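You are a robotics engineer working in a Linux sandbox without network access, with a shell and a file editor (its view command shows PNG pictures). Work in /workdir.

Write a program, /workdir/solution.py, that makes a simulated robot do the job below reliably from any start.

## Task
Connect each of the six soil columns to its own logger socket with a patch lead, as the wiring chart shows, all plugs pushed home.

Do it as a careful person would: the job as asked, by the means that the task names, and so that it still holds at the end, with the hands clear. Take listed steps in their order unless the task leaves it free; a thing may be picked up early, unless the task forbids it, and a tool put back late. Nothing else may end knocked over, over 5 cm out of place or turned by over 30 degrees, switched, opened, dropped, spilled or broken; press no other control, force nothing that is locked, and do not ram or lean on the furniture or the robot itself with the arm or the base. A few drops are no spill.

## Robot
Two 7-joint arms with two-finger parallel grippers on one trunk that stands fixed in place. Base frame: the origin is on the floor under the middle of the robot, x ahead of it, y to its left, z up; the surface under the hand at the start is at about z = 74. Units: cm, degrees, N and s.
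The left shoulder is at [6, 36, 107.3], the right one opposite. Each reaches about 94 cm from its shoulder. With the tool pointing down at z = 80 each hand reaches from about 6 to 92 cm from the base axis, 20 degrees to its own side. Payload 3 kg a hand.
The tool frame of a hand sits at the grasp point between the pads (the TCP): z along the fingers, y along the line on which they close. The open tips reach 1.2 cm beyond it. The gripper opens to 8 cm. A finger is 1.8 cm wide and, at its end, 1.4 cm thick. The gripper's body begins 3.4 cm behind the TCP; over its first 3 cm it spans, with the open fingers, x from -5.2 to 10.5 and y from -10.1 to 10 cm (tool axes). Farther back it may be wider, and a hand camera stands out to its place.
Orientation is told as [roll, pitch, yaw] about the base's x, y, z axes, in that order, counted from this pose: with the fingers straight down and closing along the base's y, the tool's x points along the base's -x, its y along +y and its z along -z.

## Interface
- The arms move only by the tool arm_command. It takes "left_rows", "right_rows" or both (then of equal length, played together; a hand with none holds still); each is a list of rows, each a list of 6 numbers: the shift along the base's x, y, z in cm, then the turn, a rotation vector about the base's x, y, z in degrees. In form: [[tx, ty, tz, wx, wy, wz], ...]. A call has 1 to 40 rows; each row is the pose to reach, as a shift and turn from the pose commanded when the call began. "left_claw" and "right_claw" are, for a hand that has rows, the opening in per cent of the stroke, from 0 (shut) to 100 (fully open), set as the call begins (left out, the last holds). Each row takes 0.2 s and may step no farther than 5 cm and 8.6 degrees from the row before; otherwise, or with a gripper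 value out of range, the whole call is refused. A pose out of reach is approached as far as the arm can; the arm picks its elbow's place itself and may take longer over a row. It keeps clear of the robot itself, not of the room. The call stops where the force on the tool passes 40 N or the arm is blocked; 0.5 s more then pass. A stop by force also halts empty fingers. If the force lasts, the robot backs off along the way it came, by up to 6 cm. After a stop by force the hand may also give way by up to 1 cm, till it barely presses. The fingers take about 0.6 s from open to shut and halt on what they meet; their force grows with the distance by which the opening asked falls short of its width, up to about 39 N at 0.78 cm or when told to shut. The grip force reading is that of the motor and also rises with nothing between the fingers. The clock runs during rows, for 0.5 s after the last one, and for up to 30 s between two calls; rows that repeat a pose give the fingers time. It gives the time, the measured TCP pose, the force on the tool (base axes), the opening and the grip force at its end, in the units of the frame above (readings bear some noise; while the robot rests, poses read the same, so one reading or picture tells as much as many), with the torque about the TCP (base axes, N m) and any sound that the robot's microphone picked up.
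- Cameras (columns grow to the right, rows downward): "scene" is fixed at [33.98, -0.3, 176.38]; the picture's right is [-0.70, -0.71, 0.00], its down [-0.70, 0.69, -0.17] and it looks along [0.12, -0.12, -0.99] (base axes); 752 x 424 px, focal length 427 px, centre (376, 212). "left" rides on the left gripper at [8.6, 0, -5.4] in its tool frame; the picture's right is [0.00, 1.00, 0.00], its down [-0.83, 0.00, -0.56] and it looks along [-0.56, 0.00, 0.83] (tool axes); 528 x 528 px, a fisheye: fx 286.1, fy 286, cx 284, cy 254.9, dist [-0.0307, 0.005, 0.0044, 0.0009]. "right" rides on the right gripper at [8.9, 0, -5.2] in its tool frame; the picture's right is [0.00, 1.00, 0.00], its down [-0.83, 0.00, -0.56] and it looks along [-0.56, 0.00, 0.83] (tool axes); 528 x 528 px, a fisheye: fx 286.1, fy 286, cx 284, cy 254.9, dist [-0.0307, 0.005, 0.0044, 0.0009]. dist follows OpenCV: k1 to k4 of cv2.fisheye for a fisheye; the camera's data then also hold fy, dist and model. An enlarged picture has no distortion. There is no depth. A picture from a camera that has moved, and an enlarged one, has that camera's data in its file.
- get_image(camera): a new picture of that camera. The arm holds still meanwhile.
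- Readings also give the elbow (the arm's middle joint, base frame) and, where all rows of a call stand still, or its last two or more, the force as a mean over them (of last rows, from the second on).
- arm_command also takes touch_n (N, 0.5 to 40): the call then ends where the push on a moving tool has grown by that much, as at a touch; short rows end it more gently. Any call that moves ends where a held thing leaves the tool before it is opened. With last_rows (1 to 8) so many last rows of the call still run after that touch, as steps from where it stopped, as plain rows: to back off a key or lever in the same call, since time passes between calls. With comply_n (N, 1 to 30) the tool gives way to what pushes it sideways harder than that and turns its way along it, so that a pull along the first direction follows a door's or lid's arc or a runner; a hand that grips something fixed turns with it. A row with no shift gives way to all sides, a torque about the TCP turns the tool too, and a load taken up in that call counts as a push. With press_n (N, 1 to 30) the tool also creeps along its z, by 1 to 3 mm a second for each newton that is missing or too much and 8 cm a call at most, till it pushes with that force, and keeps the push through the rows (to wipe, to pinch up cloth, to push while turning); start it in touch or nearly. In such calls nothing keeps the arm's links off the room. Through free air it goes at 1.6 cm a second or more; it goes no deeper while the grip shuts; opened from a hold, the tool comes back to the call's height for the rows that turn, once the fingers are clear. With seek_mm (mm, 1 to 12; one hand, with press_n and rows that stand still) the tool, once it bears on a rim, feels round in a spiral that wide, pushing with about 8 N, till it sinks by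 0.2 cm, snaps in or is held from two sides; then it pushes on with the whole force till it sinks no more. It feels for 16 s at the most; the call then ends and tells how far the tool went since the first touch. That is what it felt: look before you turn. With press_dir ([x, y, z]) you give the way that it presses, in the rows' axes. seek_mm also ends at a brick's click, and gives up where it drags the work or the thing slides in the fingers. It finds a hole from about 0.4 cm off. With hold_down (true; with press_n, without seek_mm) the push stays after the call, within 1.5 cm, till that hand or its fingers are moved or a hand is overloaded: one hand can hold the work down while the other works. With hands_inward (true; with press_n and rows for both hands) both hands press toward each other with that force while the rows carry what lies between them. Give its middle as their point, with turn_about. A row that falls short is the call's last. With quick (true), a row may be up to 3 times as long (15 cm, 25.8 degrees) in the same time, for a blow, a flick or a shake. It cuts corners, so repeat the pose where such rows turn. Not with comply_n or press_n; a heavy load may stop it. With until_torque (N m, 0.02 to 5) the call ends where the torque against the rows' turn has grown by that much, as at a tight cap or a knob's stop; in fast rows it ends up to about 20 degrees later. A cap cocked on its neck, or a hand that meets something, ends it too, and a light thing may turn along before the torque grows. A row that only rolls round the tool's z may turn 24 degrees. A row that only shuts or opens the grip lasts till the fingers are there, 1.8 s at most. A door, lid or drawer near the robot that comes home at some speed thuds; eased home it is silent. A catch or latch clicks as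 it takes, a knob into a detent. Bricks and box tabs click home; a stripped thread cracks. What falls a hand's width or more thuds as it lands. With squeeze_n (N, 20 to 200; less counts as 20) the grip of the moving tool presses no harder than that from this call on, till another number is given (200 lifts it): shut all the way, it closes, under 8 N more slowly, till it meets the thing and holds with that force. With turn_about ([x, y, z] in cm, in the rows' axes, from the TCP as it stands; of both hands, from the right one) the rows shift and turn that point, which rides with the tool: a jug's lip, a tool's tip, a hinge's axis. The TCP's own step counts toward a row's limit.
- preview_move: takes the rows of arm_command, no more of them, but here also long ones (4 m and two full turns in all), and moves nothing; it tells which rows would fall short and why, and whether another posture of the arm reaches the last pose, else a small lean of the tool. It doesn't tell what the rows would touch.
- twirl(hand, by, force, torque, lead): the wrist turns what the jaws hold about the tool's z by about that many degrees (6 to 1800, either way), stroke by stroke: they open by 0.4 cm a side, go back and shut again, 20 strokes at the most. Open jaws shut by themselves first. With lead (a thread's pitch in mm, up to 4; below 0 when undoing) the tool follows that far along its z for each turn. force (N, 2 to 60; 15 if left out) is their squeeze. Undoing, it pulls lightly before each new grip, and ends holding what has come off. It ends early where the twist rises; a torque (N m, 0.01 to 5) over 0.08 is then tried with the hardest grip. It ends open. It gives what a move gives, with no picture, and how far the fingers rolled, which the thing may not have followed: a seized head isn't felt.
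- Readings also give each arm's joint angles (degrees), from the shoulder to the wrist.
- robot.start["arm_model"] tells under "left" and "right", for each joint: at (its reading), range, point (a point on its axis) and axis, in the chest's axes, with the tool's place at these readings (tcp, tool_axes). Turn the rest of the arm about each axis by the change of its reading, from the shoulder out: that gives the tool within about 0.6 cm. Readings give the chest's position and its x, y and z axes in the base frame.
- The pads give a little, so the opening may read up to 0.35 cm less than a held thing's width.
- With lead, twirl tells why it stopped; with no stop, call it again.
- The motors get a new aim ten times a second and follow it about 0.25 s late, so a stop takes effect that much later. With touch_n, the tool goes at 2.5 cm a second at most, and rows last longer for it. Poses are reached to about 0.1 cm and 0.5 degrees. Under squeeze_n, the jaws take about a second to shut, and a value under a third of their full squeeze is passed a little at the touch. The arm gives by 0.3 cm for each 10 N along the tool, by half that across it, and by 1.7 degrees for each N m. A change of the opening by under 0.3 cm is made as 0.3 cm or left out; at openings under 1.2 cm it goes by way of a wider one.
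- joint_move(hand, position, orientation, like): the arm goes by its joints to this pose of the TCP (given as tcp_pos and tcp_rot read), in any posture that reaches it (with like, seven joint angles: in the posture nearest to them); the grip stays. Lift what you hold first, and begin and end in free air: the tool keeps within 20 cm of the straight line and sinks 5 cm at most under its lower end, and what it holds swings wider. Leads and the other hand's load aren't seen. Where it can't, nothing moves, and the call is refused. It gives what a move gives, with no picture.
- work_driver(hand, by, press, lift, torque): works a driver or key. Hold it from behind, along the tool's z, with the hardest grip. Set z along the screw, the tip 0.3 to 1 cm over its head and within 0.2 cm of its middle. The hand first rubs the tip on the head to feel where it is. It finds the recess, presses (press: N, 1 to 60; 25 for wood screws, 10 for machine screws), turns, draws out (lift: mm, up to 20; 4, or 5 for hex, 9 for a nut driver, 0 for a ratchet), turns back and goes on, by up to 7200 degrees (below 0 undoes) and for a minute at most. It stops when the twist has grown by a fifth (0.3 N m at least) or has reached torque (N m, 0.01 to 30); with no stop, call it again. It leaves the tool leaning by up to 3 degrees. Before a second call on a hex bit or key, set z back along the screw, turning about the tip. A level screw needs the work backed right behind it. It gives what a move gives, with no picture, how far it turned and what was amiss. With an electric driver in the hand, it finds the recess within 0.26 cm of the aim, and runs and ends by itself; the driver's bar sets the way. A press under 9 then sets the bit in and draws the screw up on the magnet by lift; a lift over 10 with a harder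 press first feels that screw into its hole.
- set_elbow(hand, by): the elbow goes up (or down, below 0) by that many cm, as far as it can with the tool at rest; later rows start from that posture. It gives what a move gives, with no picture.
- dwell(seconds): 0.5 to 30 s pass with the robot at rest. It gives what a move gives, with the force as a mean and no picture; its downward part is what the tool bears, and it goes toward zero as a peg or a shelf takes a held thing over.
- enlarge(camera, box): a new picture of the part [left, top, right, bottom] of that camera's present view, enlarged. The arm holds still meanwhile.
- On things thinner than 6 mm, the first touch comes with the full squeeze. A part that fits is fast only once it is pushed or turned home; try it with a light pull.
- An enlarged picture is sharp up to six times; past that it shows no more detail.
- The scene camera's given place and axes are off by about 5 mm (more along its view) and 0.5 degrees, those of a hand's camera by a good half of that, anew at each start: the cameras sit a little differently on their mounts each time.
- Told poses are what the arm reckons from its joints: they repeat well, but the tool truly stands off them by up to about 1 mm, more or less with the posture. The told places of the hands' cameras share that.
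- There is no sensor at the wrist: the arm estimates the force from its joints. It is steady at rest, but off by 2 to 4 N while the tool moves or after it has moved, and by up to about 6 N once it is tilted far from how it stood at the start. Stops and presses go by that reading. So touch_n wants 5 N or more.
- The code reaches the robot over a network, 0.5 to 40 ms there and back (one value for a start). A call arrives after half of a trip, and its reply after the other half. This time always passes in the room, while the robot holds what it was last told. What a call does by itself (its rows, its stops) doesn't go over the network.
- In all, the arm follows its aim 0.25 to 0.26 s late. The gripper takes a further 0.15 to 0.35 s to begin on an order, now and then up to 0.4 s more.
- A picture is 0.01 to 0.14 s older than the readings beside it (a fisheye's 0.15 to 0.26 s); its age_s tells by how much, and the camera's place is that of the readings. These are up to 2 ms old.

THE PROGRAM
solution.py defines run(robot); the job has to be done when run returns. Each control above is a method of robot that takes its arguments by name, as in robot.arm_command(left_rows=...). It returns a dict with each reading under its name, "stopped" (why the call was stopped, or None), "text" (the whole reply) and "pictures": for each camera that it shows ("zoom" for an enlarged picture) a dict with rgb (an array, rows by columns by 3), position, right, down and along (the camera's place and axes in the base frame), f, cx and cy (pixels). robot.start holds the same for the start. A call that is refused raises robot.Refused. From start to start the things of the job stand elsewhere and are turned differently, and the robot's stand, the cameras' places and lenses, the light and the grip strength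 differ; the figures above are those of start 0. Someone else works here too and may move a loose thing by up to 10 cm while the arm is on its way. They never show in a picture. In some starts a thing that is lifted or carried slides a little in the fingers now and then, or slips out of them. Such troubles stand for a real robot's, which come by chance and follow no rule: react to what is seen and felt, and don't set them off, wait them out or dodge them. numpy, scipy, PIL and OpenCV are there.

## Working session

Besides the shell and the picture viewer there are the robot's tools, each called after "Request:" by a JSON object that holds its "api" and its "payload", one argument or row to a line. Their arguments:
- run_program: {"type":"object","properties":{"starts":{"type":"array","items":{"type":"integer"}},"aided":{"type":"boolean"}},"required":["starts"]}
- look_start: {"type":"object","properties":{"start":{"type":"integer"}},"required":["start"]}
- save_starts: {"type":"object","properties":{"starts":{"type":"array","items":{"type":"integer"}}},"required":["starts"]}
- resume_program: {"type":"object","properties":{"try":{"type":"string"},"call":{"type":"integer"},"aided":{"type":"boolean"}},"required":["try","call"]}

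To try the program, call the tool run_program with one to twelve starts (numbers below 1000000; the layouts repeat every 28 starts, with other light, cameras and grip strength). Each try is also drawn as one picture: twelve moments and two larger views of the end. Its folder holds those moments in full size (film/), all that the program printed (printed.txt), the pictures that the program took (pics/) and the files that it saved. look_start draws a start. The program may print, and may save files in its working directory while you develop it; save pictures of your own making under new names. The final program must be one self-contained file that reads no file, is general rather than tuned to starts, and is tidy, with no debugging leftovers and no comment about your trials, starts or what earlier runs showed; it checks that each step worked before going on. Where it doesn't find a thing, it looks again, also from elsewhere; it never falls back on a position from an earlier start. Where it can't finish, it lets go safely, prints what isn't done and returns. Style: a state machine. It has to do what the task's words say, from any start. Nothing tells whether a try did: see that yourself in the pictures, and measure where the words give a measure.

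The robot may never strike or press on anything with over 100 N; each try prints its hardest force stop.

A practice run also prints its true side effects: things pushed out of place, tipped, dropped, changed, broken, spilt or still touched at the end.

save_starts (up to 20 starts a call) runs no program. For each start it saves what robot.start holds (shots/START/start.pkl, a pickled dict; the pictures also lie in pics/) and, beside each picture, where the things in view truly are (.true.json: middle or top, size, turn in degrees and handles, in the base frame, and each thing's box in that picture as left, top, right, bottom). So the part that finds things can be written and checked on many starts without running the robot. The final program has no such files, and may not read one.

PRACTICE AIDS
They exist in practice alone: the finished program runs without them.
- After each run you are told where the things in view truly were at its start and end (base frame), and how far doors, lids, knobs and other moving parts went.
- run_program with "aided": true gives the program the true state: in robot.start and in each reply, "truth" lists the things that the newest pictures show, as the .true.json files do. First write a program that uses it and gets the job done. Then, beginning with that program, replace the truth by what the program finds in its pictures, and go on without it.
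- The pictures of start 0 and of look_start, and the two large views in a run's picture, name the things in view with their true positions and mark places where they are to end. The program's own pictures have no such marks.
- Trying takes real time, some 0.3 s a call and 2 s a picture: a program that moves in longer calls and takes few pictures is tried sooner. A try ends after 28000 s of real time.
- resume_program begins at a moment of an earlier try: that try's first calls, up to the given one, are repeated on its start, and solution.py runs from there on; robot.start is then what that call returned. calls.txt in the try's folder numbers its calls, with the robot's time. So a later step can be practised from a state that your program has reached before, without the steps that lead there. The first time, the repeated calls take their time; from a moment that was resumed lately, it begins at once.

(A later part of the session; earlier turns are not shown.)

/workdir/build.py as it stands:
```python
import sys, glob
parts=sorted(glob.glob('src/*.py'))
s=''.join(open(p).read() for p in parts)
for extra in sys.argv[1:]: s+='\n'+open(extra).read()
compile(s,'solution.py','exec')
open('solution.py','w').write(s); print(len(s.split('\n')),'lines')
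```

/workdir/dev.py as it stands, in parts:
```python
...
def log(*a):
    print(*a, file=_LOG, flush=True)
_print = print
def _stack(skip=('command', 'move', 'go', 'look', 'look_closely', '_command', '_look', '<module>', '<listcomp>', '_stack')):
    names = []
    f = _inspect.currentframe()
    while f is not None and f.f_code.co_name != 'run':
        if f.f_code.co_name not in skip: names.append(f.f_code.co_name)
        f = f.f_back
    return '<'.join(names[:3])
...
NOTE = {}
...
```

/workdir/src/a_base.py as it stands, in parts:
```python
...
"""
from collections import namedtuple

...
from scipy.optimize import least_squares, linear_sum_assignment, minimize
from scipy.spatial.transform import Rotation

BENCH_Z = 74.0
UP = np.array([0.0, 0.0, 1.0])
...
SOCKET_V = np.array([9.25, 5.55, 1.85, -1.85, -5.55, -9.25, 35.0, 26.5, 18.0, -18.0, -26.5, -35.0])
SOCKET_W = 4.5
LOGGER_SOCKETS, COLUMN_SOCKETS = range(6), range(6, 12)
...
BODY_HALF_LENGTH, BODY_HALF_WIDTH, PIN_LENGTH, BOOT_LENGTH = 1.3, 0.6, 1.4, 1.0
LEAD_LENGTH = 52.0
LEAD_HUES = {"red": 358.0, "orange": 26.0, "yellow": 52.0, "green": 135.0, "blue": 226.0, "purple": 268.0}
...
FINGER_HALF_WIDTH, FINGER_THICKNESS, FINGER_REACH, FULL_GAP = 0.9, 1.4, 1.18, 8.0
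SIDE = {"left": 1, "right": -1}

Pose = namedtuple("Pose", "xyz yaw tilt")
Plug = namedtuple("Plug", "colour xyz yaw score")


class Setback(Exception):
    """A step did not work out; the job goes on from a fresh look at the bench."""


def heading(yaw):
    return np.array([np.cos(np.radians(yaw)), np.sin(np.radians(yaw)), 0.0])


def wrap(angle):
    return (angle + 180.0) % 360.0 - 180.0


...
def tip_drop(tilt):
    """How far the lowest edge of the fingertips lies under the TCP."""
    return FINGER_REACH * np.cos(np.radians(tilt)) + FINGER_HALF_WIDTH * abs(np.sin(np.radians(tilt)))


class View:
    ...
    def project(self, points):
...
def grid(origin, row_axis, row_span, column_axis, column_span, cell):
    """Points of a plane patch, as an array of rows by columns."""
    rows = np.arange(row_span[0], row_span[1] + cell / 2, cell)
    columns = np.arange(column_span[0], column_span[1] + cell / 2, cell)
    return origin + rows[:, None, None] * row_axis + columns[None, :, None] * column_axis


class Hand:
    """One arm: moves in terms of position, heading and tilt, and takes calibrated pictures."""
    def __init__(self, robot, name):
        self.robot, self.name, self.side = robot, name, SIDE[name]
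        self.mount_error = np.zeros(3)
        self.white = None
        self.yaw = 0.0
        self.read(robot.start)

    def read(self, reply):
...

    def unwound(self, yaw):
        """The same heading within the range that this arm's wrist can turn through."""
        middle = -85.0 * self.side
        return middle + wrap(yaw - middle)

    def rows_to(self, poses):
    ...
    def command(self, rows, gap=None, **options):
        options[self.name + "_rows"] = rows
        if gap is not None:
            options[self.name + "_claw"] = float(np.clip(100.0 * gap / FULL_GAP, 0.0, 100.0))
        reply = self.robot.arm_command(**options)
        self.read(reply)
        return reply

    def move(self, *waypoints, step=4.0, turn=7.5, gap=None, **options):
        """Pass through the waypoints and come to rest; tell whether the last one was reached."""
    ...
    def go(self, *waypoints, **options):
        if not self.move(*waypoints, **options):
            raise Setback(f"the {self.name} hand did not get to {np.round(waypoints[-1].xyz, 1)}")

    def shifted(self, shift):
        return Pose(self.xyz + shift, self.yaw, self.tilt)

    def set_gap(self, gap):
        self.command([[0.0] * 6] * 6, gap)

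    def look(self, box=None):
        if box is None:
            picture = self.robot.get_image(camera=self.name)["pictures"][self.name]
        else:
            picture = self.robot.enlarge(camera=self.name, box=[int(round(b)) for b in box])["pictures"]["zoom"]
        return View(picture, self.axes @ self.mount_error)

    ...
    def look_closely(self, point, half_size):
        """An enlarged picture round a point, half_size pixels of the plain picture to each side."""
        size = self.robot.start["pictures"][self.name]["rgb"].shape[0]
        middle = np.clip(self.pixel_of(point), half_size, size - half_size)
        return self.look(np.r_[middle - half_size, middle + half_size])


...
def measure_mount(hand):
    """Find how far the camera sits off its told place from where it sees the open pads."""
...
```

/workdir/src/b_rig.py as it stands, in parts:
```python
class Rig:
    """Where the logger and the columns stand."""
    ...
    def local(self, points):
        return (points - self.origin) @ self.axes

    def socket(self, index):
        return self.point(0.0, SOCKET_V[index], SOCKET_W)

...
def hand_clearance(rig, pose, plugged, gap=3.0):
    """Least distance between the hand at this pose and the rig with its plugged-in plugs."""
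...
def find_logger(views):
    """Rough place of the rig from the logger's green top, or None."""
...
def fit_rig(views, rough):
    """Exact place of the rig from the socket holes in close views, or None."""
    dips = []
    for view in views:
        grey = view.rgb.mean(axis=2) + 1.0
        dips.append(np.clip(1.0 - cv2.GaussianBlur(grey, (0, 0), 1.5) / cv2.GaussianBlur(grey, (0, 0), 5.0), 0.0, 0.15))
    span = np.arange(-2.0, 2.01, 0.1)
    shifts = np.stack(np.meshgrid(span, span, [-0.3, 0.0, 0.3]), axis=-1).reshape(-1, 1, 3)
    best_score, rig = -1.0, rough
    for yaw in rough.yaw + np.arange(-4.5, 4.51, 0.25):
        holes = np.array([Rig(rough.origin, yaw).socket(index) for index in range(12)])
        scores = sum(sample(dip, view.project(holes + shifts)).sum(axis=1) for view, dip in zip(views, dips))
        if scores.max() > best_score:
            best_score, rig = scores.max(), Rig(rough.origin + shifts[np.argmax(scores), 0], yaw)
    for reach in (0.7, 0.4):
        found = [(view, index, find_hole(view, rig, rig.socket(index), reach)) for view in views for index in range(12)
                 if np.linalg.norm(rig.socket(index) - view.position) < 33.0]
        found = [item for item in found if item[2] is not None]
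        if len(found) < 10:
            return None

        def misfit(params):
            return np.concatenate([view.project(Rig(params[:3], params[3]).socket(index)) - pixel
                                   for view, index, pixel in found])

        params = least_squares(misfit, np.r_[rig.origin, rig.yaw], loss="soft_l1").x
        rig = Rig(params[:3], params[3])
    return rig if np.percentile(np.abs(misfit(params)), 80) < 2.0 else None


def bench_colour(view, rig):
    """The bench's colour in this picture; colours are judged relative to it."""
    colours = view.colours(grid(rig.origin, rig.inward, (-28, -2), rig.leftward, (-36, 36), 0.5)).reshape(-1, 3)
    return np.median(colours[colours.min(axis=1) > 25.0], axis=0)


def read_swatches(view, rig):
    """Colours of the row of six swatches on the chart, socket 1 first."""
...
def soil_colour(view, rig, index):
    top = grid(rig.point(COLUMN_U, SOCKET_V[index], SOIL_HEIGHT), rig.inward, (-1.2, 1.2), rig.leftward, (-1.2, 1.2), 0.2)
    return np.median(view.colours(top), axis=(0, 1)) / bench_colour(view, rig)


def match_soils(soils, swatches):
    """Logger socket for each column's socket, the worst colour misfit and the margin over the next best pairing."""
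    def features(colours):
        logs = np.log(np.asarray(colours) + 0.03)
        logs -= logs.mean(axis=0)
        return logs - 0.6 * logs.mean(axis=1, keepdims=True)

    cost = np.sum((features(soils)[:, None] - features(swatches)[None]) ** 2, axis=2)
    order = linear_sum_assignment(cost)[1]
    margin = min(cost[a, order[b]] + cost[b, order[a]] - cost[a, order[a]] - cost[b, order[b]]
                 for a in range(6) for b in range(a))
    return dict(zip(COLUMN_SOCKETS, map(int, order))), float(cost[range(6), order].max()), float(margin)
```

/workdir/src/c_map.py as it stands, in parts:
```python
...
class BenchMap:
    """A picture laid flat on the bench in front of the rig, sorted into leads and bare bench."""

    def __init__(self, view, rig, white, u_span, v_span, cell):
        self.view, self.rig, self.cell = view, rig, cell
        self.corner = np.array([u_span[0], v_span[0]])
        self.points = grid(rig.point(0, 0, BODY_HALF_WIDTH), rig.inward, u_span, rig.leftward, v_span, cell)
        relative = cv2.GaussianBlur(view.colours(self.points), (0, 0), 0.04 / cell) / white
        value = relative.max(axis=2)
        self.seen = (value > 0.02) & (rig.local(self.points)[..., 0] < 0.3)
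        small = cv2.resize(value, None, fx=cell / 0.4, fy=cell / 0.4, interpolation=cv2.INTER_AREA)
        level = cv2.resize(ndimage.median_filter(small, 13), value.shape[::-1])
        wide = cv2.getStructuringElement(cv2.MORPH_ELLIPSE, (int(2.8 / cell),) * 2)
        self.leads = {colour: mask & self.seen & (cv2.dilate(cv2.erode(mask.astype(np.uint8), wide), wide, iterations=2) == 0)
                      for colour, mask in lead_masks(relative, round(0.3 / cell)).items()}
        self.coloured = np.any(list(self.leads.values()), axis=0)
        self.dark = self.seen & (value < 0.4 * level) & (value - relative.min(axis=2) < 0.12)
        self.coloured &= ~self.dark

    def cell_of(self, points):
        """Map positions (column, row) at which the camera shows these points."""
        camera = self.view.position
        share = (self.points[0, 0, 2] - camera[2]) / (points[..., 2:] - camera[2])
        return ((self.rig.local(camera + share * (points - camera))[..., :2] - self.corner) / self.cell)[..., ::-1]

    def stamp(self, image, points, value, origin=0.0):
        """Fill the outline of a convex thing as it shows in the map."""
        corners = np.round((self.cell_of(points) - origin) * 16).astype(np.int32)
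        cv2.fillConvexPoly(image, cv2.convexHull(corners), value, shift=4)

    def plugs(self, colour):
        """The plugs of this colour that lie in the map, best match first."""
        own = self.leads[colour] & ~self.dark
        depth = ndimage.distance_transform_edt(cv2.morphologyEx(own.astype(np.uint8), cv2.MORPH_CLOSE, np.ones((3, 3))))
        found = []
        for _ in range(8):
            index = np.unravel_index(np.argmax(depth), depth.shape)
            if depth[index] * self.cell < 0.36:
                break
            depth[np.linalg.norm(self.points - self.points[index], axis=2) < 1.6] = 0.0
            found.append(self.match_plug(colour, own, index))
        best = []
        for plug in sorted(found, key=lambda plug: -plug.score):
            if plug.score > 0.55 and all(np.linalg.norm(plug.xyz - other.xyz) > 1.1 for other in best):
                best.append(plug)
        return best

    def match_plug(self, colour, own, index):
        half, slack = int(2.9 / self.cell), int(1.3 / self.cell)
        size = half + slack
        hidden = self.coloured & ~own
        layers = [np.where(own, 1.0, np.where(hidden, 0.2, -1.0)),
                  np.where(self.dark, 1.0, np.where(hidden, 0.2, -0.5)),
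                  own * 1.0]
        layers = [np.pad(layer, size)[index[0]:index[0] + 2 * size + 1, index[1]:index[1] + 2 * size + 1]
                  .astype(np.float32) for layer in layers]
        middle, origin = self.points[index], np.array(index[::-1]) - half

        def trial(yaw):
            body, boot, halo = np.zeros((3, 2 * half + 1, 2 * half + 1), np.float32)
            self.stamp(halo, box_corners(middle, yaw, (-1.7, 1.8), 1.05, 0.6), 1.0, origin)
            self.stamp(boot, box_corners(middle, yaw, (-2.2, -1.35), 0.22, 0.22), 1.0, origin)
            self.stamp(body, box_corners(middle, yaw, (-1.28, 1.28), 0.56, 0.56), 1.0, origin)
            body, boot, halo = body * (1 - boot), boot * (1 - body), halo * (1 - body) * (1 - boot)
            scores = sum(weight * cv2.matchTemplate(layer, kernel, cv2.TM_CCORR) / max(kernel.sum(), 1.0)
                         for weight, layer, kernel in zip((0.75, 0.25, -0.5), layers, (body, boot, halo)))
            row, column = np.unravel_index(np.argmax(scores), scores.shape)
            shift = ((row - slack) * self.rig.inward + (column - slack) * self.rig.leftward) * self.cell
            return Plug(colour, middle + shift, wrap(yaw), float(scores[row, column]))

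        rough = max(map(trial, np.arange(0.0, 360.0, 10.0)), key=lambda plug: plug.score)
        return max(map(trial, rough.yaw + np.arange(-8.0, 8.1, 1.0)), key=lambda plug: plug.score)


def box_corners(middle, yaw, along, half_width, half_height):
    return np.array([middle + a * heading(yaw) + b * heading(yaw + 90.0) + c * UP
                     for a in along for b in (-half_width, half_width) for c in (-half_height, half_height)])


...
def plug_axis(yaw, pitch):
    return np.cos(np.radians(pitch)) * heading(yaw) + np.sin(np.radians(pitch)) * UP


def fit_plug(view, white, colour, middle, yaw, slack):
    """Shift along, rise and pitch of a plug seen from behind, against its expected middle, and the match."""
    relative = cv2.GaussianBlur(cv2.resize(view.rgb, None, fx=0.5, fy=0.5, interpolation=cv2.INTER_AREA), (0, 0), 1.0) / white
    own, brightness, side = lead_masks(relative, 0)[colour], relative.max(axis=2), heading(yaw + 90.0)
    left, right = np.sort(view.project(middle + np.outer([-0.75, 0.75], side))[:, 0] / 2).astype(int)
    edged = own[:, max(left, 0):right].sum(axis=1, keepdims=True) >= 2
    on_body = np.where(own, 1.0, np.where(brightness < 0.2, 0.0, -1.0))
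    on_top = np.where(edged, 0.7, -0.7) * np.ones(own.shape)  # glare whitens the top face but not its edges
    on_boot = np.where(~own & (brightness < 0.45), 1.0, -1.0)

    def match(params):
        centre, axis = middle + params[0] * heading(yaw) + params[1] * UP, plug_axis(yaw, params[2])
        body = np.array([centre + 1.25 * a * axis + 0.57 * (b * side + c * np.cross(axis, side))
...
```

```bash
cd /workdir && python3 - <<'E'
s=open('src/a_base.py').read()
s=s.replace("from collections import namedtuple","from collections import Counter, namedtuple")
s=s.replace("from scipy.spatial.transform import Rotation","from scipy.sparse.csgraph import dijkstra\nfrom scipy.spatial import cKDTree\nfrom scipy.spatial.transform import Rotation")
s=s.replace('''SIDE = {"left": 1, "right": -1}
''','''SIDE = {"left": 1, "right": -1}
SHOULDER = np.array([6.0, 36.0])
PARK = np.array([40.0, 50.0, 108.0])
CRUISE_Z = BENCH_Z + 18.0
GRIP_TILT, GRIP_BACK = 22.0, 0.5  # so held, a plug goes home before the hand meets a column
OPEN_GAP = 2.3
GUARD_N, PUSH_N = 10.0, 29.0
''')
s=s.replace('''Plug = namedtuple("Plug", "colour xyz yaw score")
''','''Plug = namedtuple("Plug", "xyz yaw score")
Spot = namedtuple("Spot", "xyz yaw plain")
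''')
s=s.replace('''        self.white = None
''','''        self.white = None
        self.heard_pop = False
''')
s=s.replace('''    def unwound(self, yaw):
        """The same heading within the range that this arm's wrist can turn through."""
        middle = -85.0 * self.side
        return middle + wrap(yaw - middle)
''','''    def stretch(self, point):
        return float(np.linalg.norm(point[:2] - SHOULDER * [1, self.side]))

    def twist(self, point, yaw):
        """How far a heading at this point lies from the middle of the wrist's range."""
        ahead, aside = point[:2] - SHOULDER * [1, self.side]
        return wrap(yaw - np.degrees(np.arctan2(aside, ahead)) + 60.0 * self.side)

    def unwound(self, point, yaw):
        """The same heading within the range that the wrist can turn through."""
        return yaw + 360.0 * round((self.twist(point, yaw) - 60.0 * self.side - yaw) / 360.0)
''')
s=s.replace('''        self.read(reply)
        return reply
''','''        self.read(reply)
        self.heard_pop |= heard(reply, "pop")
        return reply
''')
s=s.replace('''    def shifted(self, shift):''','''    def travel(self, goal, gap=None):
        """Go to a pose with nothing in the hand, by way of a height that clears the columns."""
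        height = max(CRUISE_Z, min(self.xyz[2], goal.xyz[2]))
        start, end = (pose._replace(xyz=np.r_[pose.xyz[:2], max(pose.xyz[2], height)]) for pose in (self.pose, goal))
        if np.linalg.norm((goal.xyz - self.xyz)[:2]) < 3.0 and abs(goal.yaw - self.yaw) < 20.0:
            return self.move(goal, gap=gap)
        return self.move(start, end, goal, gap=gap)

    def park(self):
        goal = Pose(PARK * [1, self.side, 1], 0.0, 0.0)
        return np.linalg.norm(goal.xyz - self.xyz) < 2.0 or self.travel(goal)

    def shifted(self, shift):''')
s=s.replace('''def heading(yaw):''','''def heard(reply, sound):
    return any(line.startswith("heard") and sound in line for line in reply["text"].splitlines())


def heading(yaw):''')
s=s.replace('''def wrap(angle):''','''def bearing(vector):
    return np.degrees(np.arctan2(vector[1], vector[0]))


def wrap(angle):''')
s=s.replace('''        ahead, aside = point[:2] - SHOULDER * [1, self.side]
        return wrap(yaw - np.degrees(np.arctan2(aside, ahead)) + 60.0 * self.side)''','''        return wrap(yaw - bearing(point[:2] - SHOULDER * [1, self.side]) + 60.0 * self.side)''')
open('src/a_base.py','w').write(s)

s=open('src/b_rig.py').read()
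s=s.replace("    return rig if np.percentile(np.abs(misfit(params)), 80) < 2.0 else None","    return Rig([*params[:2], BENCH_Z], params[3]) if np.percentile(np.abs(misfit(params)), 80) < 3.5 else None")
open('src/b_rig.py','w').write(s)

s=open('src/c_map.py').read()
s=s.replace("def __init__(self, view, rig, white, u_span, v_span, cell):","def __init__(self, view, rig, white, u_span, v_span, cell, height=BODY_HALF_WIDTH):")
s=s.replace("grid(rig.point(0, 0, BODY_HALF_WIDTH), rig.inward","grid(rig.point(0, 0, height), rig.inward")
s=s.replace("self.seen = (value > 0.02) & (rig.local(self.points)[..., 0] < 0.3)","self.seen = ndimage.binary_erosion(value > 0.02, iterations=2, border_value=1)")
s=s.replace("Plug(colour, middle + shift,","Plug(middle + shift,")
s=s.replace("self.match_plug(colour, own, index)","self.match_plug(own, index)").replace("def match_plug(self, colour, own, index):","def match_plug(self, own, index):")
s=s.replace("if plug.score > 0.55 and","if plug.score > 0.5 and")
s=s.replace('''

def box_corners(''','''
    def patch(self, middle, yaw, along, half_width, half_height=0.0):
        """The cells in which a box shows."""
        image = np.zeros(self.seen.shape, np.uint8)
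        self.stamp(image, box_corners(middle, yaw, along, half_width, half_height), 1)
        return image > 0

    def area(self, mask):
        return np.count_nonzero(mask) * self.cell ** 2

    def others(self, colour):
        """The cells that show other leads, less thin fringes of mixed colour."""
        kernel = np.ones((round(0.25 / self.cell),) * 2)
        return ndimage.binary_opening(self.coloured & ~self.leads[colour], kernel)

    def cable(self, colour, plugs):
        """Spots along a lead's cable; at a plain one it runs single and fairly straight."""
        own = self.leads[colour] & ~self.dark
        for plug in plugs:
            own = own & ~self.patch(plug.xyz, plug.yaw, (-1.7, 1.7), 0.85, 0.6)
        points = self.points[own]
        tree, spots = cKDTree(points), []
        for point in points[np.unique(np.round(points / 0.6), axis=0, return_index=True)[1]]:
            near = points[tree.query_ball_point(point, 1.3)]
            if len(near) * self.cell ** 2 > 0.25:
                spreads, axes = np.linalg.eigh(np.cov(near.T))
                middle = near.mean(axis=0) + axes[:, 2] * (axes[:, 2] @ (point - near.mean(axis=0)))
                spots.append(Spot(middle, bearing(axes[:, 2]), spreads[1] < 0.07 and spreads[2] > 0.35))
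        return spots


def lengths_along(spots, start):
    """Length of cable from a point to each spot, bridging the gaps where other cables cross it."""
    points = np.array([spot.xyz for spot in spots])
    steps = points[:, None] - points[None]
    lengths = np.linalg.norm(steps, axis=2) + 1e-6
    aligned = np.abs(np.einsum("ijk,ik->ij", steps, [heading(spot.yaw) for spot in spots])) > 0.8 * lengths
    links = np.where((lengths < 1.1) | (aligned & aligned.T & (lengths < 4.0)), lengths, lengths ** 2 + 30.0)
    offsets = np.linalg.norm(points - start, axis=1)
    return offsets.min() + dijkstra(links, indices=np.argmin(offsets))


def box_corners(''')
open('src/c_map.py','w').write(s)
E
cat > src/d_job.py <<'E'


def grip_pose(plug, lift):
    """The hand's pose that takes a lying plug with the fingertips that far over the bench."""
    xyz = plug.xyz - GRIP_BACK * heading(plug.yaw)
    return Pose(np.r_[xyz[:2], BENCH_Z + tip_drop(GRIP_TILT) + lift], plug.yaw, GRIP_TILT)


def is_covered(bench, colour, plug):
    """Whether another lead lies over the plug, or some other plug lies where a finger has to go."""
    over = bench.others(colour) & bench.patch(plug.xyz, plug.yaw, (-1.4, 2.2), 0.45, 0.6)
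    bodies = ndimage.binary_opening(bench.coloured, np.ones((round(0.8 / bench.cell),) * 2))
    return bench.area(over) > 0.25 or bench.area(bodies & finger_room(bench, plug)) > 0.4


def finger_room(bench, plug):
    """The cells that the open fingers sweep beside a plug."""
    return (bench.patch(plug.xyz - 0.3 * UP, plug.yaw, (-1.2, 1.1), OPEN_GAP / 2 + FINGER_THICKNESS + 0.1)
            & ~bench.patch(plug.xyz, plug.yaw, (-2.4, 1.6), 0.8, 0.6))


class Job:
    """The state machine: each state does one step and returns the next state, or None at the end."""

    MAX_STEPS, MAX_SETBACKS_PER_TURN = 400, 6

    def __init__(self, robot):
        self.robot = robot
        self.hands = [Hand(robot, name) for name in SIDE]
        self.hand = self.hands[0]
        self.rig = None
        self.chart = {}  # column's socket -> logger socket
        self.wiring = {}  # lead's colour -> its two sockets, in working order
        self.plugged = {}  # socket -> colour of the plug that is home in it
        self.last_seen = {}  # lead's colour -> where along the bench it lay
        self.colour = self.socket = self.plug = self.bench = None
        self.bad_spots = []
        self.failed_picks = self.setbacks = 0

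    def run(self):
        state = self.calibrate
        for _ in range(self.MAX_STEPS):
            try:
                state = state()
            except (Setback, self.robot.Refused) as trouble:
                print(f"Setback: {trouble}")
                state = self.recover if self.wiring else None
            if state is None:
                break
        self.finish()

    # Getting to know the rig

    def calibrate(self):
        for hand in self.hands:
            for shift in ([0, 0, 0], [-12, 0, 3], [0, 10 * hand.side, 0], [-8, 0, -8]):
                hand.move(hand.shifted(shift), gap=FULL_GAP)
                error, share = measure_mount(hand)
                if share > 0.55:
                    hand.mount_error = error
                    break
        return self.find_rig

    def find_rig(self):
        for ahead, aside in ((None, None), (58.0, 20.0), (66.0, 32.0), (48.0, 20.0)):
            for hand in self.hands if ahead else ():
                hand.travel(Pose(np.array([ahead, aside * hand.side, 110.0]), 0.0, 0.0))
            self.rig = find_logger([hand.look() for hand in self.hands])
            if self.rig:
                return self.measure_rig
        raise Setback("the logger is not to be seen")

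    def measure_rig(self):
        for u, w, places in ((-11.0, 10.0, (6.0, 24.0)), (-9.0, 8.0, (3.0, 15.0, 28.0)), (-13.0, 12.0, (9.0, 20.0, 31.0))):
            views = [self.view_from(hand, self.rig.pose(u, v * hand.side, w, tilt=15.0))
                     for hand in self.hands for v in places]
            rig = fit_rig(views, self.rig)
            if rig:
                self.rig = rig
                return self.read_chart
        raise Setback("the sockets are not to be seen")

    def read_chart(self):
        """Match each column's soil to a swatch on the chart, until two clear readings agree."""
        readings = Counter()
        for u, v, w in ((-4.0, 12.0, 31.0), (-3.0, 18.0, 34.0), (-5.0, 8.0, 28.0), (-2.0, 14.0, 36.0)):
            views = {hand.side: self.view_from(hand, self.rig.pose(u, v * hand.side, w, tilt=15.0))
                     for hand in self.hands[::-1]}
            soils = [soil_colour(views[np.sign(SOCKET_V[index])], self.rig, index) for index in COLUMN_SOCKETS]
            for view in views.values():
                order, misfit, margin = match_soils(soils, read_swatches(view, self.rig))
                if misfit < 0.16 and margin > 0.08:
                    readings[order] += 1
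            for order, count in readings.most_common(1):
                if count >= 2:
                    self.chart = dict(zip(COLUMN_SOCKETS, order))
                    return self.plan_wiring
        raise Setback("the wiring chart cannot be read")

    def plan_wiring(self):
        """Give each lead a column on its own side. Leads near the rig go first, and so do the
        connections that stay out of the middle, where the other plugs lie."""
        points = {colour: np.zeros((0, 3)) for colour in LEAD_HUES}
        for v in (16.0, 30.0, 5.0):
            for hand in self.hands:
                bench = self.overview(hand, v * hand.side)
                for colour in points:
                    points[colour] = max(points[colour], self.rig.local(bench.points[bench.leads[colour]]), key=len)
            if all(len(found) * bench.cell ** 2 > 5.0 for found in points.values()):
                break
        middles = {colour: np.median(found, axis=0) for colour, found in points.items() if len(found)}
        self.last_seen = {colour: 0.7 * middle[1] for colour, middle in middles.items()}
        leads = sorted(middles, key=lambda colour: -middles[colour][1])
        plan = []
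        for side, group in ((1, leads[:3]), (-1, leads[3:])):
            columns = sorted((index for index in COLUMN_SOCKETS if SOCKET_V[index] * side > 0),
                             key=lambda index: -side * SOCKET_V[self.chart[index]])
            plan += enumerate(zip(sorted(group, key=lambda colour: -middles[colour][0]), columns))
        self.wiring = {colour: (column, self.chart[column]) for _, (colour, column) in sorted(plan)}
        return self.choose_lead

    # Connecting a lead

    def choose_lead(self):
        if any(hand.heard_pop for hand in self.hands):
            self.inspect(list(self.plugged))
        if self.setbacks >= self.MAX_SETBACKS_PER_TURN:
            self.wiring[self.colour] = self.wiring.pop(self.colour)
            self.setbacks = 0
        for colour in self.wiring:
            if self.open_sockets(colour):
                self.colour, self.socket = colour, self.open_sockets(colour)[0]
                return self.survey
        return self.check_all

    def survey(self):
        """Find the lead's loose plugs and decide whether one can be taken where it lies."""
        wanted, best = len(self.open_sockets(self.colour)), None
        for shift in (0.0, -15.0, 15.0):
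            v = np.clip(self.last_seen[self.colour] + shift, -32.0, 32.0)
            bench = self.overview(self.hand_for(self.rig.point(-10.0, v)), v)
            plugs = self.loose_plugs(bench)[:wanted]
            if best is None or len(plugs) > len(best[1]):
                best = bench, plugs
            if len(plugs) == wanted:
                break
        self.bench, plugs = best
        plugs.sort(key=lambda plug: -self.rig.local(plug.xyz)[0])
        if plugs:
            self.last_seen[self.colour] = np.mean([self.rig.local(plug.xyz)[1] for plug in plugs])
        cramped = [plug for plug in plugs if not self.has_room(grip_pose(plug, 0.1), 0.7)]
        free = [plug for plug in plugs if not is_covered(self.bench, self.colour, plug)]
        if free and not cramped and self.failed_picks < 2:
            self.plug = free[0]
            return self.pick
        self.plug = (cramped or plugs or [None])[0]
        return self.haul

    def pick(self):
        plug = self.plug
        self.failed_picks += 1
        hand = self.use(self.hand_for(plug.xyz, plug.yaw, self.rig.socket(self.socket)))
        for _ in range(3):
            above = Pose(plug.xyz + 8.0 * UP, hand.unwound(plug.xyz, plug.yaw), GRIP_TILT)
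            if not hand.travel(above, OPEN_GAP):
                raise Setback(f"the {self.colour} plug is out of the {hand.name} hand's reach")
            bench = self.close_map(plug.xyz)
            found = [other for other in self.loose_plugs(bench) if np.linalg.norm(other.xyz - plug.xyz) < 2.5]
            if not found:
                raise Setback(f"the {self.colour} plug is no longer where it was seen")
            turned, plug = abs(wrap(found[0].yaw - plug.yaw)), found[0]
            if turned < 20.0:
                break
        cluttered = bench.area(bench.coloured & finger_room(bench, plug)) > 0.1
        grip = grip_pose(plug, 0.48 if cluttered else 0.15)._replace(yaw=hand.yaw + wrap(plug.yaw - hand.yaw))
        if not self.has_room(grip, 0.2):
            raise Setback(f"there is no room for the hand at the {self.colour} plug")
        self.grasp(grip)
        if not 0.95 < hand.gap < 1.3:
            raise Setback(f"the fingers closed to {hand.gap} cm, not on the {self.colour} plug alone")
        return self.carry

    def carry(self):
        hand, rig = self.hand, self.rig
        u, v, _ = rig.local(hand.xyz)
        hand.go(hand.shifted(4.0 * UP), Pose(rig.point(min(u, -12.0), v, 10.0), hand.yaw, GRIP_TILT),
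                rig.pose(-11.0, SOCKET_V[self.socket], 10.0, tilt=GRIP_TILT),
                rig.pose(-7.0, SOCKET_V[self.socket], 9.5, tilt=GRIP_TILT), touch_n=GUARD_N)
        return self.insert

    def insert(self):
        hand, rig, hole = self.hand, self.rig, self.rig.socket(self.socket)
        offset = GRIP_BACK * rig.inward - (tip_drop(GRIP_TILT) + 0.25 - BODY_HALF_WIDTH) * UP
        tilt = GRIP_TILT
        for _ in range(4):
            hand.go(Pose(hole - 5.0 * rig.inward - offset, rig.yaw, tilt), step=2.0, touch_n=GUARD_N)
            view = hand.look_closely(hand.xyz + offset, 55)
            (along, rise, pitch), match = fit_plug(view, hand.white, self.colour, hand.xyz + offset, hand.yaw)
            if match < 0.25 or hand.gap < 0.9:
                raise Setback(f"the {self.colour} plug does not sit in the fingers")
            offset = offset + along * rig.inward + rise * UP
            correction = np.clip(tilt - pitch, 17.0, 34.0) - tilt if abs(pitch) > 4.0 else 0.0
            if abs(pitch + correction) > 7.0:
                raise Setback(f"the {self.colour} plug has turned in the fingers")
            if correction:
                tilt += correction
                offset = Rotation.from_rotvec(-correction * rig.leftward, degrees=True).apply(offset)
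                continue
            to_tip = offset + (BODY_HALF_LENGTH + PIN_LENGTH) * plug_axis(rig.yaw, pitch)
            hand.go(Pose(hole - 0.7 * rig.inward - to_tip, rig.yaw, tilt), step=1.0, touch_n=GUARD_N)
            if self.push_home(offset @ rig.inward):
                return self.release
        raise Setback(f"the {self.colour} plug does not go in")

    def release(self):
        self.hand.set_gap(OPEN_GAP)
        self.hand.go(self.hand.shifted(7.0 * UP), step=2.0)
        self.plugged[self.socket] = self.colour
        self.inspect([self.socket])
        if self.socket not in self.plugged:
            raise Setback(f"the {self.colour} plug did not stay home")
        self.failed_picks = self.setbacks = 0
        self.bad_spots = []
        return self.choose_lead

    def haul(self):
        """Take the lead by its cable and lay the awkward plug down where the hand can get at it."""
        self.setbacks += 0.5
        grip, length = self.choose_cable_grip()
        self.bad_spots.append(grip.xyz)
        tip = grip.xyz + length * heading(grip.yaw) if self.plug is None else self.plug.xyz
        turn, start, end = self.choose_laying(grip, length, bearing(tip - grip.xyz))
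        hand = self.use(self.hand_for(grip.xyz, grip.yaw, end))
        grip = grip._replace(yaw=hand.unwound(grip.xyz, grip.yaw + turn / 2) - turn / 2)
        if not hand.travel(grip._replace(xyz=grip.xyz + 8.0 * UP), OPEN_GAP):
            raise Setback(f"the {self.colour} cable is out of the {hand.name} hand's reach")
        bench = self.close_map(grip.xyz, height=0.2)
        offsets = [(spot.xyz - grip.xyz) * [1, 1, 0] for spot in bench.cable(self.colour, [])]
        nearest = min(offsets, key=np.linalg.norm, default=None)
        if nearest is None or np.linalg.norm(nearest) > 1.5:
            raise Setback(f"the {self.colour} cable is no longer where it was seen")
        aside = heading(grip.yaw + 90.0)
        self.grasp(grip._replace(xyz=grip.xyz + (nearest @ aside) * aside))
        if not 0.1 < hand.gap < 0.6:
            raise Setback(f"the fingers closed to {hand.gap} cm, not on the {self.colour} cable alone")
        u, v, _ = self.rig.local(hand.xyz)
        hand.go(hand.shifted(4.0 * UP), Pose(self.rig.point(min(u, -12.0), v, 10.0), grip.yaw, grip.tilt),
                Pose(start, grip.yaw + turn, 0.0), touch_n=GUARD_N)
        hand.move(Pose(end, grip.yaw + turn, 0.0), touch_n=GUARD_N)
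        self.let_go()
        self.failed_picks = 0
        self.last_seen[self.colour] = self.rig.local(start)[1]
        return self.choose_lead

    # Checking and ending

    def check_all(self):
        self.inspect(list(self.plugged))
        return self.choose_lead if any(map(self.open_sockets, self.wiring)) else None

    def recover(self):
        self.setbacks += 1
        self.let_go()
        return self.choose_lead

    def finish(self):
        if self.rig:
            self.let_go()
        for hand in self.hands:
            hand.park()
        undone = [index - 5 for index in COLUMN_SOCKETS
                  if index not in self.plugged or self.chart[index] not in self.plugged]
        print(f"Not connected: columns {undone}, counted from the left." if undone else "All six columns are connected.")

    # Helpers

    def open_sockets(self, colour):
        return [index for index in self.wiring[colour] if index not in self.plugged]

    def has_room(self, pose, margin):
        return hand_clearance(self.rig, pose, self.plugged) > margin

    def hand_for(self, point, yaw=None, then=None):
        """The hand that works most easily at this point, and then at the other one."""
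        def strain(hand):
            stretch = max(hand.stretch(place) for place in (point, then) if place is not None)
            twist = 0.0 if yaw is None else abs(hand.twist(point, yaw))
            return stretch + 0.3 * max(twist - 130.0, 0.0) - 4.0 * (hand is self.hand)

        return min(self.hands, key=strain)

    def use(self, hand):
        """Make this the working hand, with the other one out of the way."""
        for other in self.hands:
            if other is not hand and not other.park():
                raise Setback(f"the {other.name} hand did not get out of the way")
        self.hand = hand
        return hand

    def view_from(self, hand, pose):
        self.use(hand).travel(pose)
        return hand.look()

    def overview(self, hand, v):
        view = self.view_from(hand, self.rig.pose(-14.0, v, 26.0, tilt=-15.0))
        hand.white = bench_colour(view, self.rig)
        return BenchMap(view, self.rig, hand.white, (-33.0, 0.3), (max(v - 36.0, -52.0), min(v + 36.0, 52.0)), 0.1)

    def close_map(self, point, height=BODY_HALF_WIDTH):
        u, v, _ = self.rig.local(point)
        view = self.hand.look_closely(self.rig.point(u, v, height), 110)
        return BenchMap(view, self.rig, self.hand.white, (u - 5.0, min(u + 5.0, 1.0)), (v - 5.0, v + 5.0), 0.05, height)

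    def loose_plugs(self, bench):
        seated = [bench.cell_of(self.rig.socket(index) - BODY_HALF_LENGTH * self.rig.inward)
                  for index, colour in self.plugged.items() if colour == self.colour]
        return [plug for plug in bench.plugs(self.colour)
                if all(np.linalg.norm(bench.cell_of(plug.xyz) - cell) * bench.cell > 2.0 for cell in seated)]

    def grasp(self, grip):
        self.hand.go(grip._replace(xyz=grip.xyz + 3.0 * UP))
        self.hand.move(grip, step=0.5, touch_n=7.0)
        if self.hand.xyz[2] > grip.xyz[2] + 0.35:
            raise Setback("the fingers met something on the way down")
        self.hand.set_gap(0.0)

    def let_go(self):
        """Lay down whatever the working hand holds, open the fingers and lift them."""
        hand = self.hand
        u, v, w = self.rig.local(hand.xyz)
        if 0.1 < hand.gap < OPEN_GAP - 0.3 and w > 3.0:
            clear = Pose(self.rig.point(min(u, -14.0), v, w), hand.yaw, hand.tilt)
            hand.move(clear, touch_n=GUARD_N)
            low = Pose(np.r_[hand.xyz[:2], BENCH_Z + tip_drop(hand.tilt) + 0.6], hand.yaw, hand.tilt)
            hand.move(low, touch_n=GUARD_N)
        if hand.gap < OPEN_GAP - 0.3:
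            hand.set_gap(OPEN_GAP)
        if hand.xyz[2] < BENCH_Z + 10.0:
            hand.move(hand.shifted(8.0 * UP), step=2.0)

    def push_home(self, ahead):
        """Feel for the hole and push the held plug in; ahead is how far its middle lies before the TCP."""
        hand, inward = self.hand, self.rig.inward
        reply = hand.command([[0.0] * 6] * 5, press_n=PUSH_N, press_dir=inward.tolist(), seek_mm=6)
        if heard(reply, "snap"):
            return True
        if self.rig.local(hand.xyz)[0] + ahead < -BODY_HALF_LENGTH - 0.9:
            return False
        hand.command([[*(inward * depth).tolist(), 0.0, 0.0, 0.0] for depth in np.arange(0.08, 1.3, 0.08)])
        return True

    def inspect(self, sockets):
        """Look at these sockets from above and strike off those whose plugs are not home."""
        for hand in self.hands:
            hand.heard_pop = False
        for index in sorted(sockets, key=lambda index: -SOCKET_V[index] * self.hand.side):
            shortfall = self.shortfall(index)
            if shortfall is None or shortfall > 0.35:
                del self.plugged[index]

    def shortfall(self, index):
        """How far the plug in this socket stands short of home, or None if no plug shows there."""
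        middle = self.rig.socket(index) - BODY_HALF_LENGTH * self.rig.inward
        hand = self.use(self.hand if self.hand.stretch(middle) < 78.0 else self.hand_for(middle))
        for u, aside in ((-5.0, 0.0), (-4.0, 4.0), (-4.0, -4.0)):
            hand.travel(self.rig.pose(u, SOCKET_V[index] + aside, 18.0))
            view = hand.look_closely(middle, 60)
            bench = BenchMap(view, self.rig, hand.white, (-6.0, 1.0), SOCKET_V[index] + np.array([-2.5, 2.5]), 0.05, SOCKET_W)
            for plug in bench.plugs(self.plugged[index]):
                along, across, _ = (middle - plug.xyz) @ self.rig.axes
                if abs(across) < 0.5 and abs(wrap(plug.yaw - self.rig.yaw)) < 15.0 and -0.6 < along < 1.6:
                    return along
        return None

    def choose_cable_grip(self):
        """The pose that takes the cable nearest to the awkward plug, and the cable's length between."""
        bench, plug = self.bench, self.plug
        spots = bench.cable(self.colour, self.loose_plugs(bench))
        if not spots:
            raise Setback(f"the {self.colour} lead is not to be seen")
        if plug:
            lengths = BODY_HALF_LENGTH + BOOT_LENGTH + lengths_along(spots, plug.xyz - 2.5 * heading(plug.yaw))
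        else:
            lengths = lengths_along(spots, self.rig.socket(self.wiring[self.colour][0]))
            lengths = lengths[lengths < LEAD_LENGTH + 10.0].max(initial=0.0) + 5.0 - lengths
        others, best = bench.others(self.colour), (np.inf, None, None)
        for index in np.argsort(lengths):
            spot, length = spots[index], lengths[index]
            if length > best[0] or not spot.plain or length < 4.0 or self.rig.local(spot.xyz)[0] < -30.0:
                continue
            for skew, tilt, flip in CABLE_GRIPS:
                yaw = self.rig.yaw + wrap(2.0 * (spot.yaw - self.rig.yaw)) / 2.0 + flip + skew
                pose = Pose(np.r_[spot.xyz[:2], BENCH_Z + tip_drop(tilt) + 0.03], yaw, tilt)
                if self.has_room(pose, 0.6):
                    room = bench.patch(spot.xyz, yaw, (-1.1, 1.1), OPEN_GAP / 2 + FINGER_THICKNESS + 0.1)
                    own = bench.leads[self.colour] & ~bench.patch(spot.xyz, spot.yaw, (-2.5, 2.5), 0.9)
                    cost = (length + 0.15 * abs(skew) + 0.2 * tilt + 25.0 * bench.area(room & (others | own))
                            + 12.0 * sum(np.linalg.norm(pose.xyz - bad) < 2.0 for bad in self.bad_spots))
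                    best = min(best, (cost, pose, length), key=lambda item: item[0])
                    break
        if best[1] is None:
            raise Setback(f"there is no place to take the {self.colour} cable")
        return best[1:]

    def choose_laying(self, grip, length, direction):
        """The hand's turn, and the points between which it descends to lay the plug on bare bench."""
        bench, rig = self.bench, self.rig
        length = min(length, 27.0)
        room = ndimage.distance_transform_edt(bench.seen & ~bench.others(self.colour)) * bench.cell
        tethers = [rig.socket(index) for index, colour in self.plugged.items() if colour == self.colour]
        best = (np.inf, None, None, None)
        for row in range(round(7.0 / bench.cell), round(23.0 / bench.cell), round(1.5 / bench.cell)):
            for column in range(0, room.shape[1], round(2.0 / bench.cell)):
                place = bench.points[row, column]
                for yaw in rig.yaw + np.arange(-90.0, 91.0, 15.0):
                    end = place - length * heading(yaw)
                    u, v, _ = rig.local(end)
                    slack = min((LEAD_LENGTH - length - np.linalg.norm(end - tether) for tether in tethers), default=99.0)
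                    cost = (0.06 * np.linalg.norm(end - grip.xyz) + 0.012 * abs(wrap(yaw - direction))
                            - min(room[row, column], 5.0) + max(8.0 - slack, 0.0))
                    if cost < best[0] and u > -29.0 and max(abs(v), abs(rig.local(place)[1])) < 39.0:
                        if self.has_room(grip_pose(Plug(place, yaw, 1.0), 0.1), 2.0 + 0.15 * length):
                            best = cost, wrap(yaw - direction), place, end
        _, turn, place, end = best
        if place is None:
            raise Setback(f"there is no place to lay the {self.colour} plug")
        return turn, np.r_[place[:2], BENCH_Z + length + 4.0], np.r_[end[:2], BENCH_Z + 2.2]


def run(robot):
    Job(robot).run()
E
python3 - <<'E'
s=open('/workdir/src/a_base.py').read()
s=s.replace('''GUARD_N, PUSH_N = 10.0, 29.0
''','''GUARD_N, PUSH_N = 10.0, 29.0
CABLE_GRIPS = [(skew, tilt, flip) for skew in (0, -20, 20, -35, 35) for tilt in (0, 10, 18) for flip in (0, 180)]
''')
open('/workdir/src/a_base.py','w').write(s)
s=open('/workdir/src/b_rig.py').read()
s=s.replace("return dict(zip(COLUMN_SOCKETS, map(int, order))), float","return tuple(map(int, order)), float").replace('"""Logger socket for each column\'s socket,','"""The swatch for each soil,')
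open('/workdir/src/b_rig.py','w').write(s)
s=open('/workdir/src/c_map.py').read()
s=s.replace("def fit_plug(view, white, colour, middle, yaw, slack):","def fit_plug(view, white, colour, middle, yaw):").replace("    left, right = np.sort(view.project(middle","    slack = np.array([0.8, 0.9, 30.0])\n    left, right = np.sort(view.project(middle")
open('/workdir/src/c_map.py','w').write(s)
E
cat >> dev.py <<'E'

def _fmt(x):
    if isinstance(x, np.ndarray): return str(np.round(x, 2).tolist())
    if isinstance(x, (float, np.floating)): return f'{x:.2f}'
    if isinstance(x, (tuple, list)): return '(' + ', '.join(map(_fmt, x)) + ')'
    return getattr(x, '__name__', None) or str(x)
def _trace(owner, name, state=False):
    old = owner[name] if isinstance(owner, dict) else getattr(owner, name)
    def new(*a, **k):
        if state:
            j = a[0]
            log(f'== {name} {j.colour} socket {j.socket} plug', _fmt(j.plug and (j.rig.local(j.plug.xyz), j.plug.yaw, j.plug.score)))
            NOTE.update(colour=j.colour, socket=j.socket, plugged=dict(j.plugged), rig=j.rig and (j.rig.origin, j.rig.yaw), white={h.name: h.white for h in j.hands})
            _COUNT[name] += 1
        try:
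            r = old(*a, **k)
        except Setback as e:
            if state: log('!! SETBACK', e)
            raise
        if not state: log(f'   {name}', _fmt(r))
        return r
    new.__name__ = name
    if isinstance(owner, dict): owner[name] = new
    else: setattr(owner, name, new)
_COUNT = Counter()
for _n in 'calibrate find_rig measure_rig read_chart plan_wiring survey pick carry insert release haul check_all recover'.split(): _trace(Job, _n, True)
for _n in 'shortfall loose_plugs choose_cable_grip choose_laying push_home'.split(): _trace(Job, _n)
for _n in 'fit_plug measure_mount match_soils is_covered'.split(): _trace(globals(), _n)
def print(*a):
    log('PRINT', *a)
    if not str(a[0]).startswith('Setback'): _print(*a, {k: _COUNT[k] for k in ('pick', 'haul', 'recover')})
E
sed -i "s/skip=('command',/skip=('new', 'travel', 'command',/" dev.py
python3 build.py dev.py
```

```text
1157 lines
```

Request:
{"api": "run_program", "payload": {
  "starts": [0]
}}

```text
start 0: the program crashed; ended at 0 s after 0 calls; force stops 0; side effects: none; picture: runs/011_start0/film.png
truly, at the start (base frame, cm): red patch lead middle [42.8, 5.7, 74.3]; red jack plug middle [38.5, -8.5, 74.6], turned 82.0 degrees; red jack plug middle [42.5, -9.1, 74.6], turned -121.0 degrees; yellow patch lead middle [34.9, -39.2, 73.4]; yellow jack plug middle [40.4, -25.5, 74.6], turned -68.0 degrees; yellow jack plug middle [43.9, -27.5, 74.6], turned -46.0 degrees; green patch lead middle [46.3, 5.1, 74.5]; green jack plug middle [48.9, -10.7, 74.6], turned 157.0 degrees; green jack plug middle [52.4, -6.5, 74.6], turned 2.0 degrees; blue patch lead middle [46.1, -35.1, 74.3]; blue jack plug middle [47.3, -20.1, 74.6], turned 107.0 degrees; blue jack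 plug middle [50.9, -21.9, 74.6], turned 18.0 degrees; purple patch lead middle [61.0, 8.2, 74.3]; purple jack plug middle [59.7, -6.5, 74.6], turned 124.0 degrees; purple jack plug middle [63.7, -6.3, 74.6], turned 68.0 degrees; orange patch lead middle [63.5, -40.0, 74.3]
truly, at the end (base frame, cm): red patch lead middle [42.8, 5.7, 74.3]; red jack plug middle [38.5, -8.5, 74.6], turned 82.0 degrees; red jack plug middle [42.5, -9.1, 74.6], turned -121.0 degrees; yellow patch lead middle [34.9, -39.2, 73.4]; yellow jack plug middle [40.4, -25.5, 74.6], turned -68.0 degrees; yellow jack plug middle [43.9, -27.5, 74.6], turned -46.0 degrees; green patch lead middle [46.3, 5.1, 74.5]; green jack plug middle [48.9, -10.7, 74.6], turned 157.0 degrees; green jack plug middle [52.4, -6.5, 74.6], turned 2.0 degrees; blue patch lead middle [46.1, -35.1, 74.3]; blue jack plug middle [47.3, -20.1, 74.6], turned 107.0 degrees; blue jack plug middle [50.9, -21.9, 74.6], turned 18.0 degrees; purple patch lead middle [61.0, 8.2, 74.3]; purple jack plug middle [59.7, -6.5, 74.6], turned 124.0 degrees; purple jack plug middle [63.7, -6.3, 74.6], turned 68.0 degrees; orange patch lead middle [63.5, -40.0, 74.3]
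Traceback (most recent call last):
  File "solution.py", line 1088, in run
    Job(robot).run()
    ~~~~~~~~~~~~~~^^
  File "solution.py", line 701, in run
    state = state()
  File "solution.py", line 1137, in new
    log(f'== {name} {j.colour} socket {j.socket} plug', _fmt(j.plug and (j.rig.local(j.plug.xyz), j.plug.yaw, j.plug.score)))
    ~~~^^^^^^^^^^^^^^^^^^^^^^^^^^^^^^^^^^^^^^^^^^^^^^^^^^^^^^^^^^^^^^^^^^^^^^^^^^^^^^^^^^^^^^^^^^^^^^^^^^^^^^^^^^^^^^^^^^^^^^
  File "solution.py", line 1097, in log
    print(*a, file=_LOG, flush=True)
    ~~~~~^^^^^^^^^^^^^^^^^^^^^^^^^^^
TypeError: print() got an unexpected keyword argument 'file'
```

```bash
cd /workdir && python3 - <<'E'
s=open('dev.py').read()
s=s.replace("    print(*a, file=_LOG, flush=True)","    _print(*a, file=_LOG, flush=True)")
open('dev.py','w').write(s)
E
python3 build.py dev.py
```

```text
1157 lines
```

Request:
{"api": "run_program", "payload": {
  "starts": [0]
}}

```text
start 0: the program ran to its end; ended at 1625 s after 860 calls; force stops 1, the hardest at 41 N; side effects: none; picture: runs/012_start0/film.png
truly, at the start (base frame, cm): red patch lead middle [42.8, 5.7, 74.3]; red jack plug middle [38.5, -8.5, 74.6], turned 82.0 degrees; red jack plug middle [42.5, -9.1, 74.6], turned -121.0 degrees; yellow patch lead middle [34.9, -39.2, 73.4]; yellow jack plug middle [40.4, -25.5, 74.6], turned -68.0 degrees; yellow jack plug middle [43.9, -27.5, 74.6], turned -46.0 degrees; green patch lead middle [46.3, 5.1, 74.5]; green jack plug middle [48.9, -10.7, 74.6], turned 157.0 degrees; green jack plug middle [52.4, -6.5, 74.6], turned 2.0 degrees; blue patch lead middle [46.1, -35.1, 74.3]; blue jack plug middle [47.3, -20.1, 74.6], turned 107.0 degrees; blue jack plug middle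 [50.9, -21.9, 74.6], turned 18.0 degrees; purple patch lead middle [61.0, 8.2, 74.3]; purple jack plug middle [59.7, -6.5, 74.6], turned 124.0 degrees; purple jack plug middle [63.7, -6.3, 74.6], turned 68.0 degrees; orange patch lead middle [63.5, -40.0, 74.3]
truly, at the end (base frame, cm): red patch lead middle [56.2, -17.9, 75.8]; red jack plug middle [52.8, -3.1, 74.8], turned -174.0 degrees; red jack plug middle [55.3, -6.4, 74.6], turned 163.0 degrees; yellow patch lead middle [47.3, -34.7, 75.3]; yellow jack plug middle [40.2, -18.9, 74.6], turned -28.0 degrees; yellow jack plug middle [65.5, -30.0, 78.5], turned 180.0 degrees; green patch lead middle [47.7, 23.0, 75.2]; green jack plug middle [46.0, 5.1, 74.8], turned -78.0 degrees; green jack plug middle [65.9, 23.0, 78.5], turned -137.0 degrees; blue patch lead middle [55.0, -29.7, 75.9]; blue jack plug middle [65.8, -13.9, 78.5], turned 42.0 degrees; blue jack plug middle [65.9, -47.0, 78.5], turned 84.0 degrees; purple patch lead middle [50.0, 21.9, 75.5]; purple jack plug middle [46.4, 8.0, 74.6], turned 87.0 degrees; purple jack plug middle [65.9, 14.5, 78.5], turned -105.0 degrees; orange patch lead middle [50.5, -44.1, 74.8]
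Not connected: columns [1, 2, 3, 4, 5, 6], counted from the left. {'pick': 18, 'haul': 57, 'recover': 87}
```

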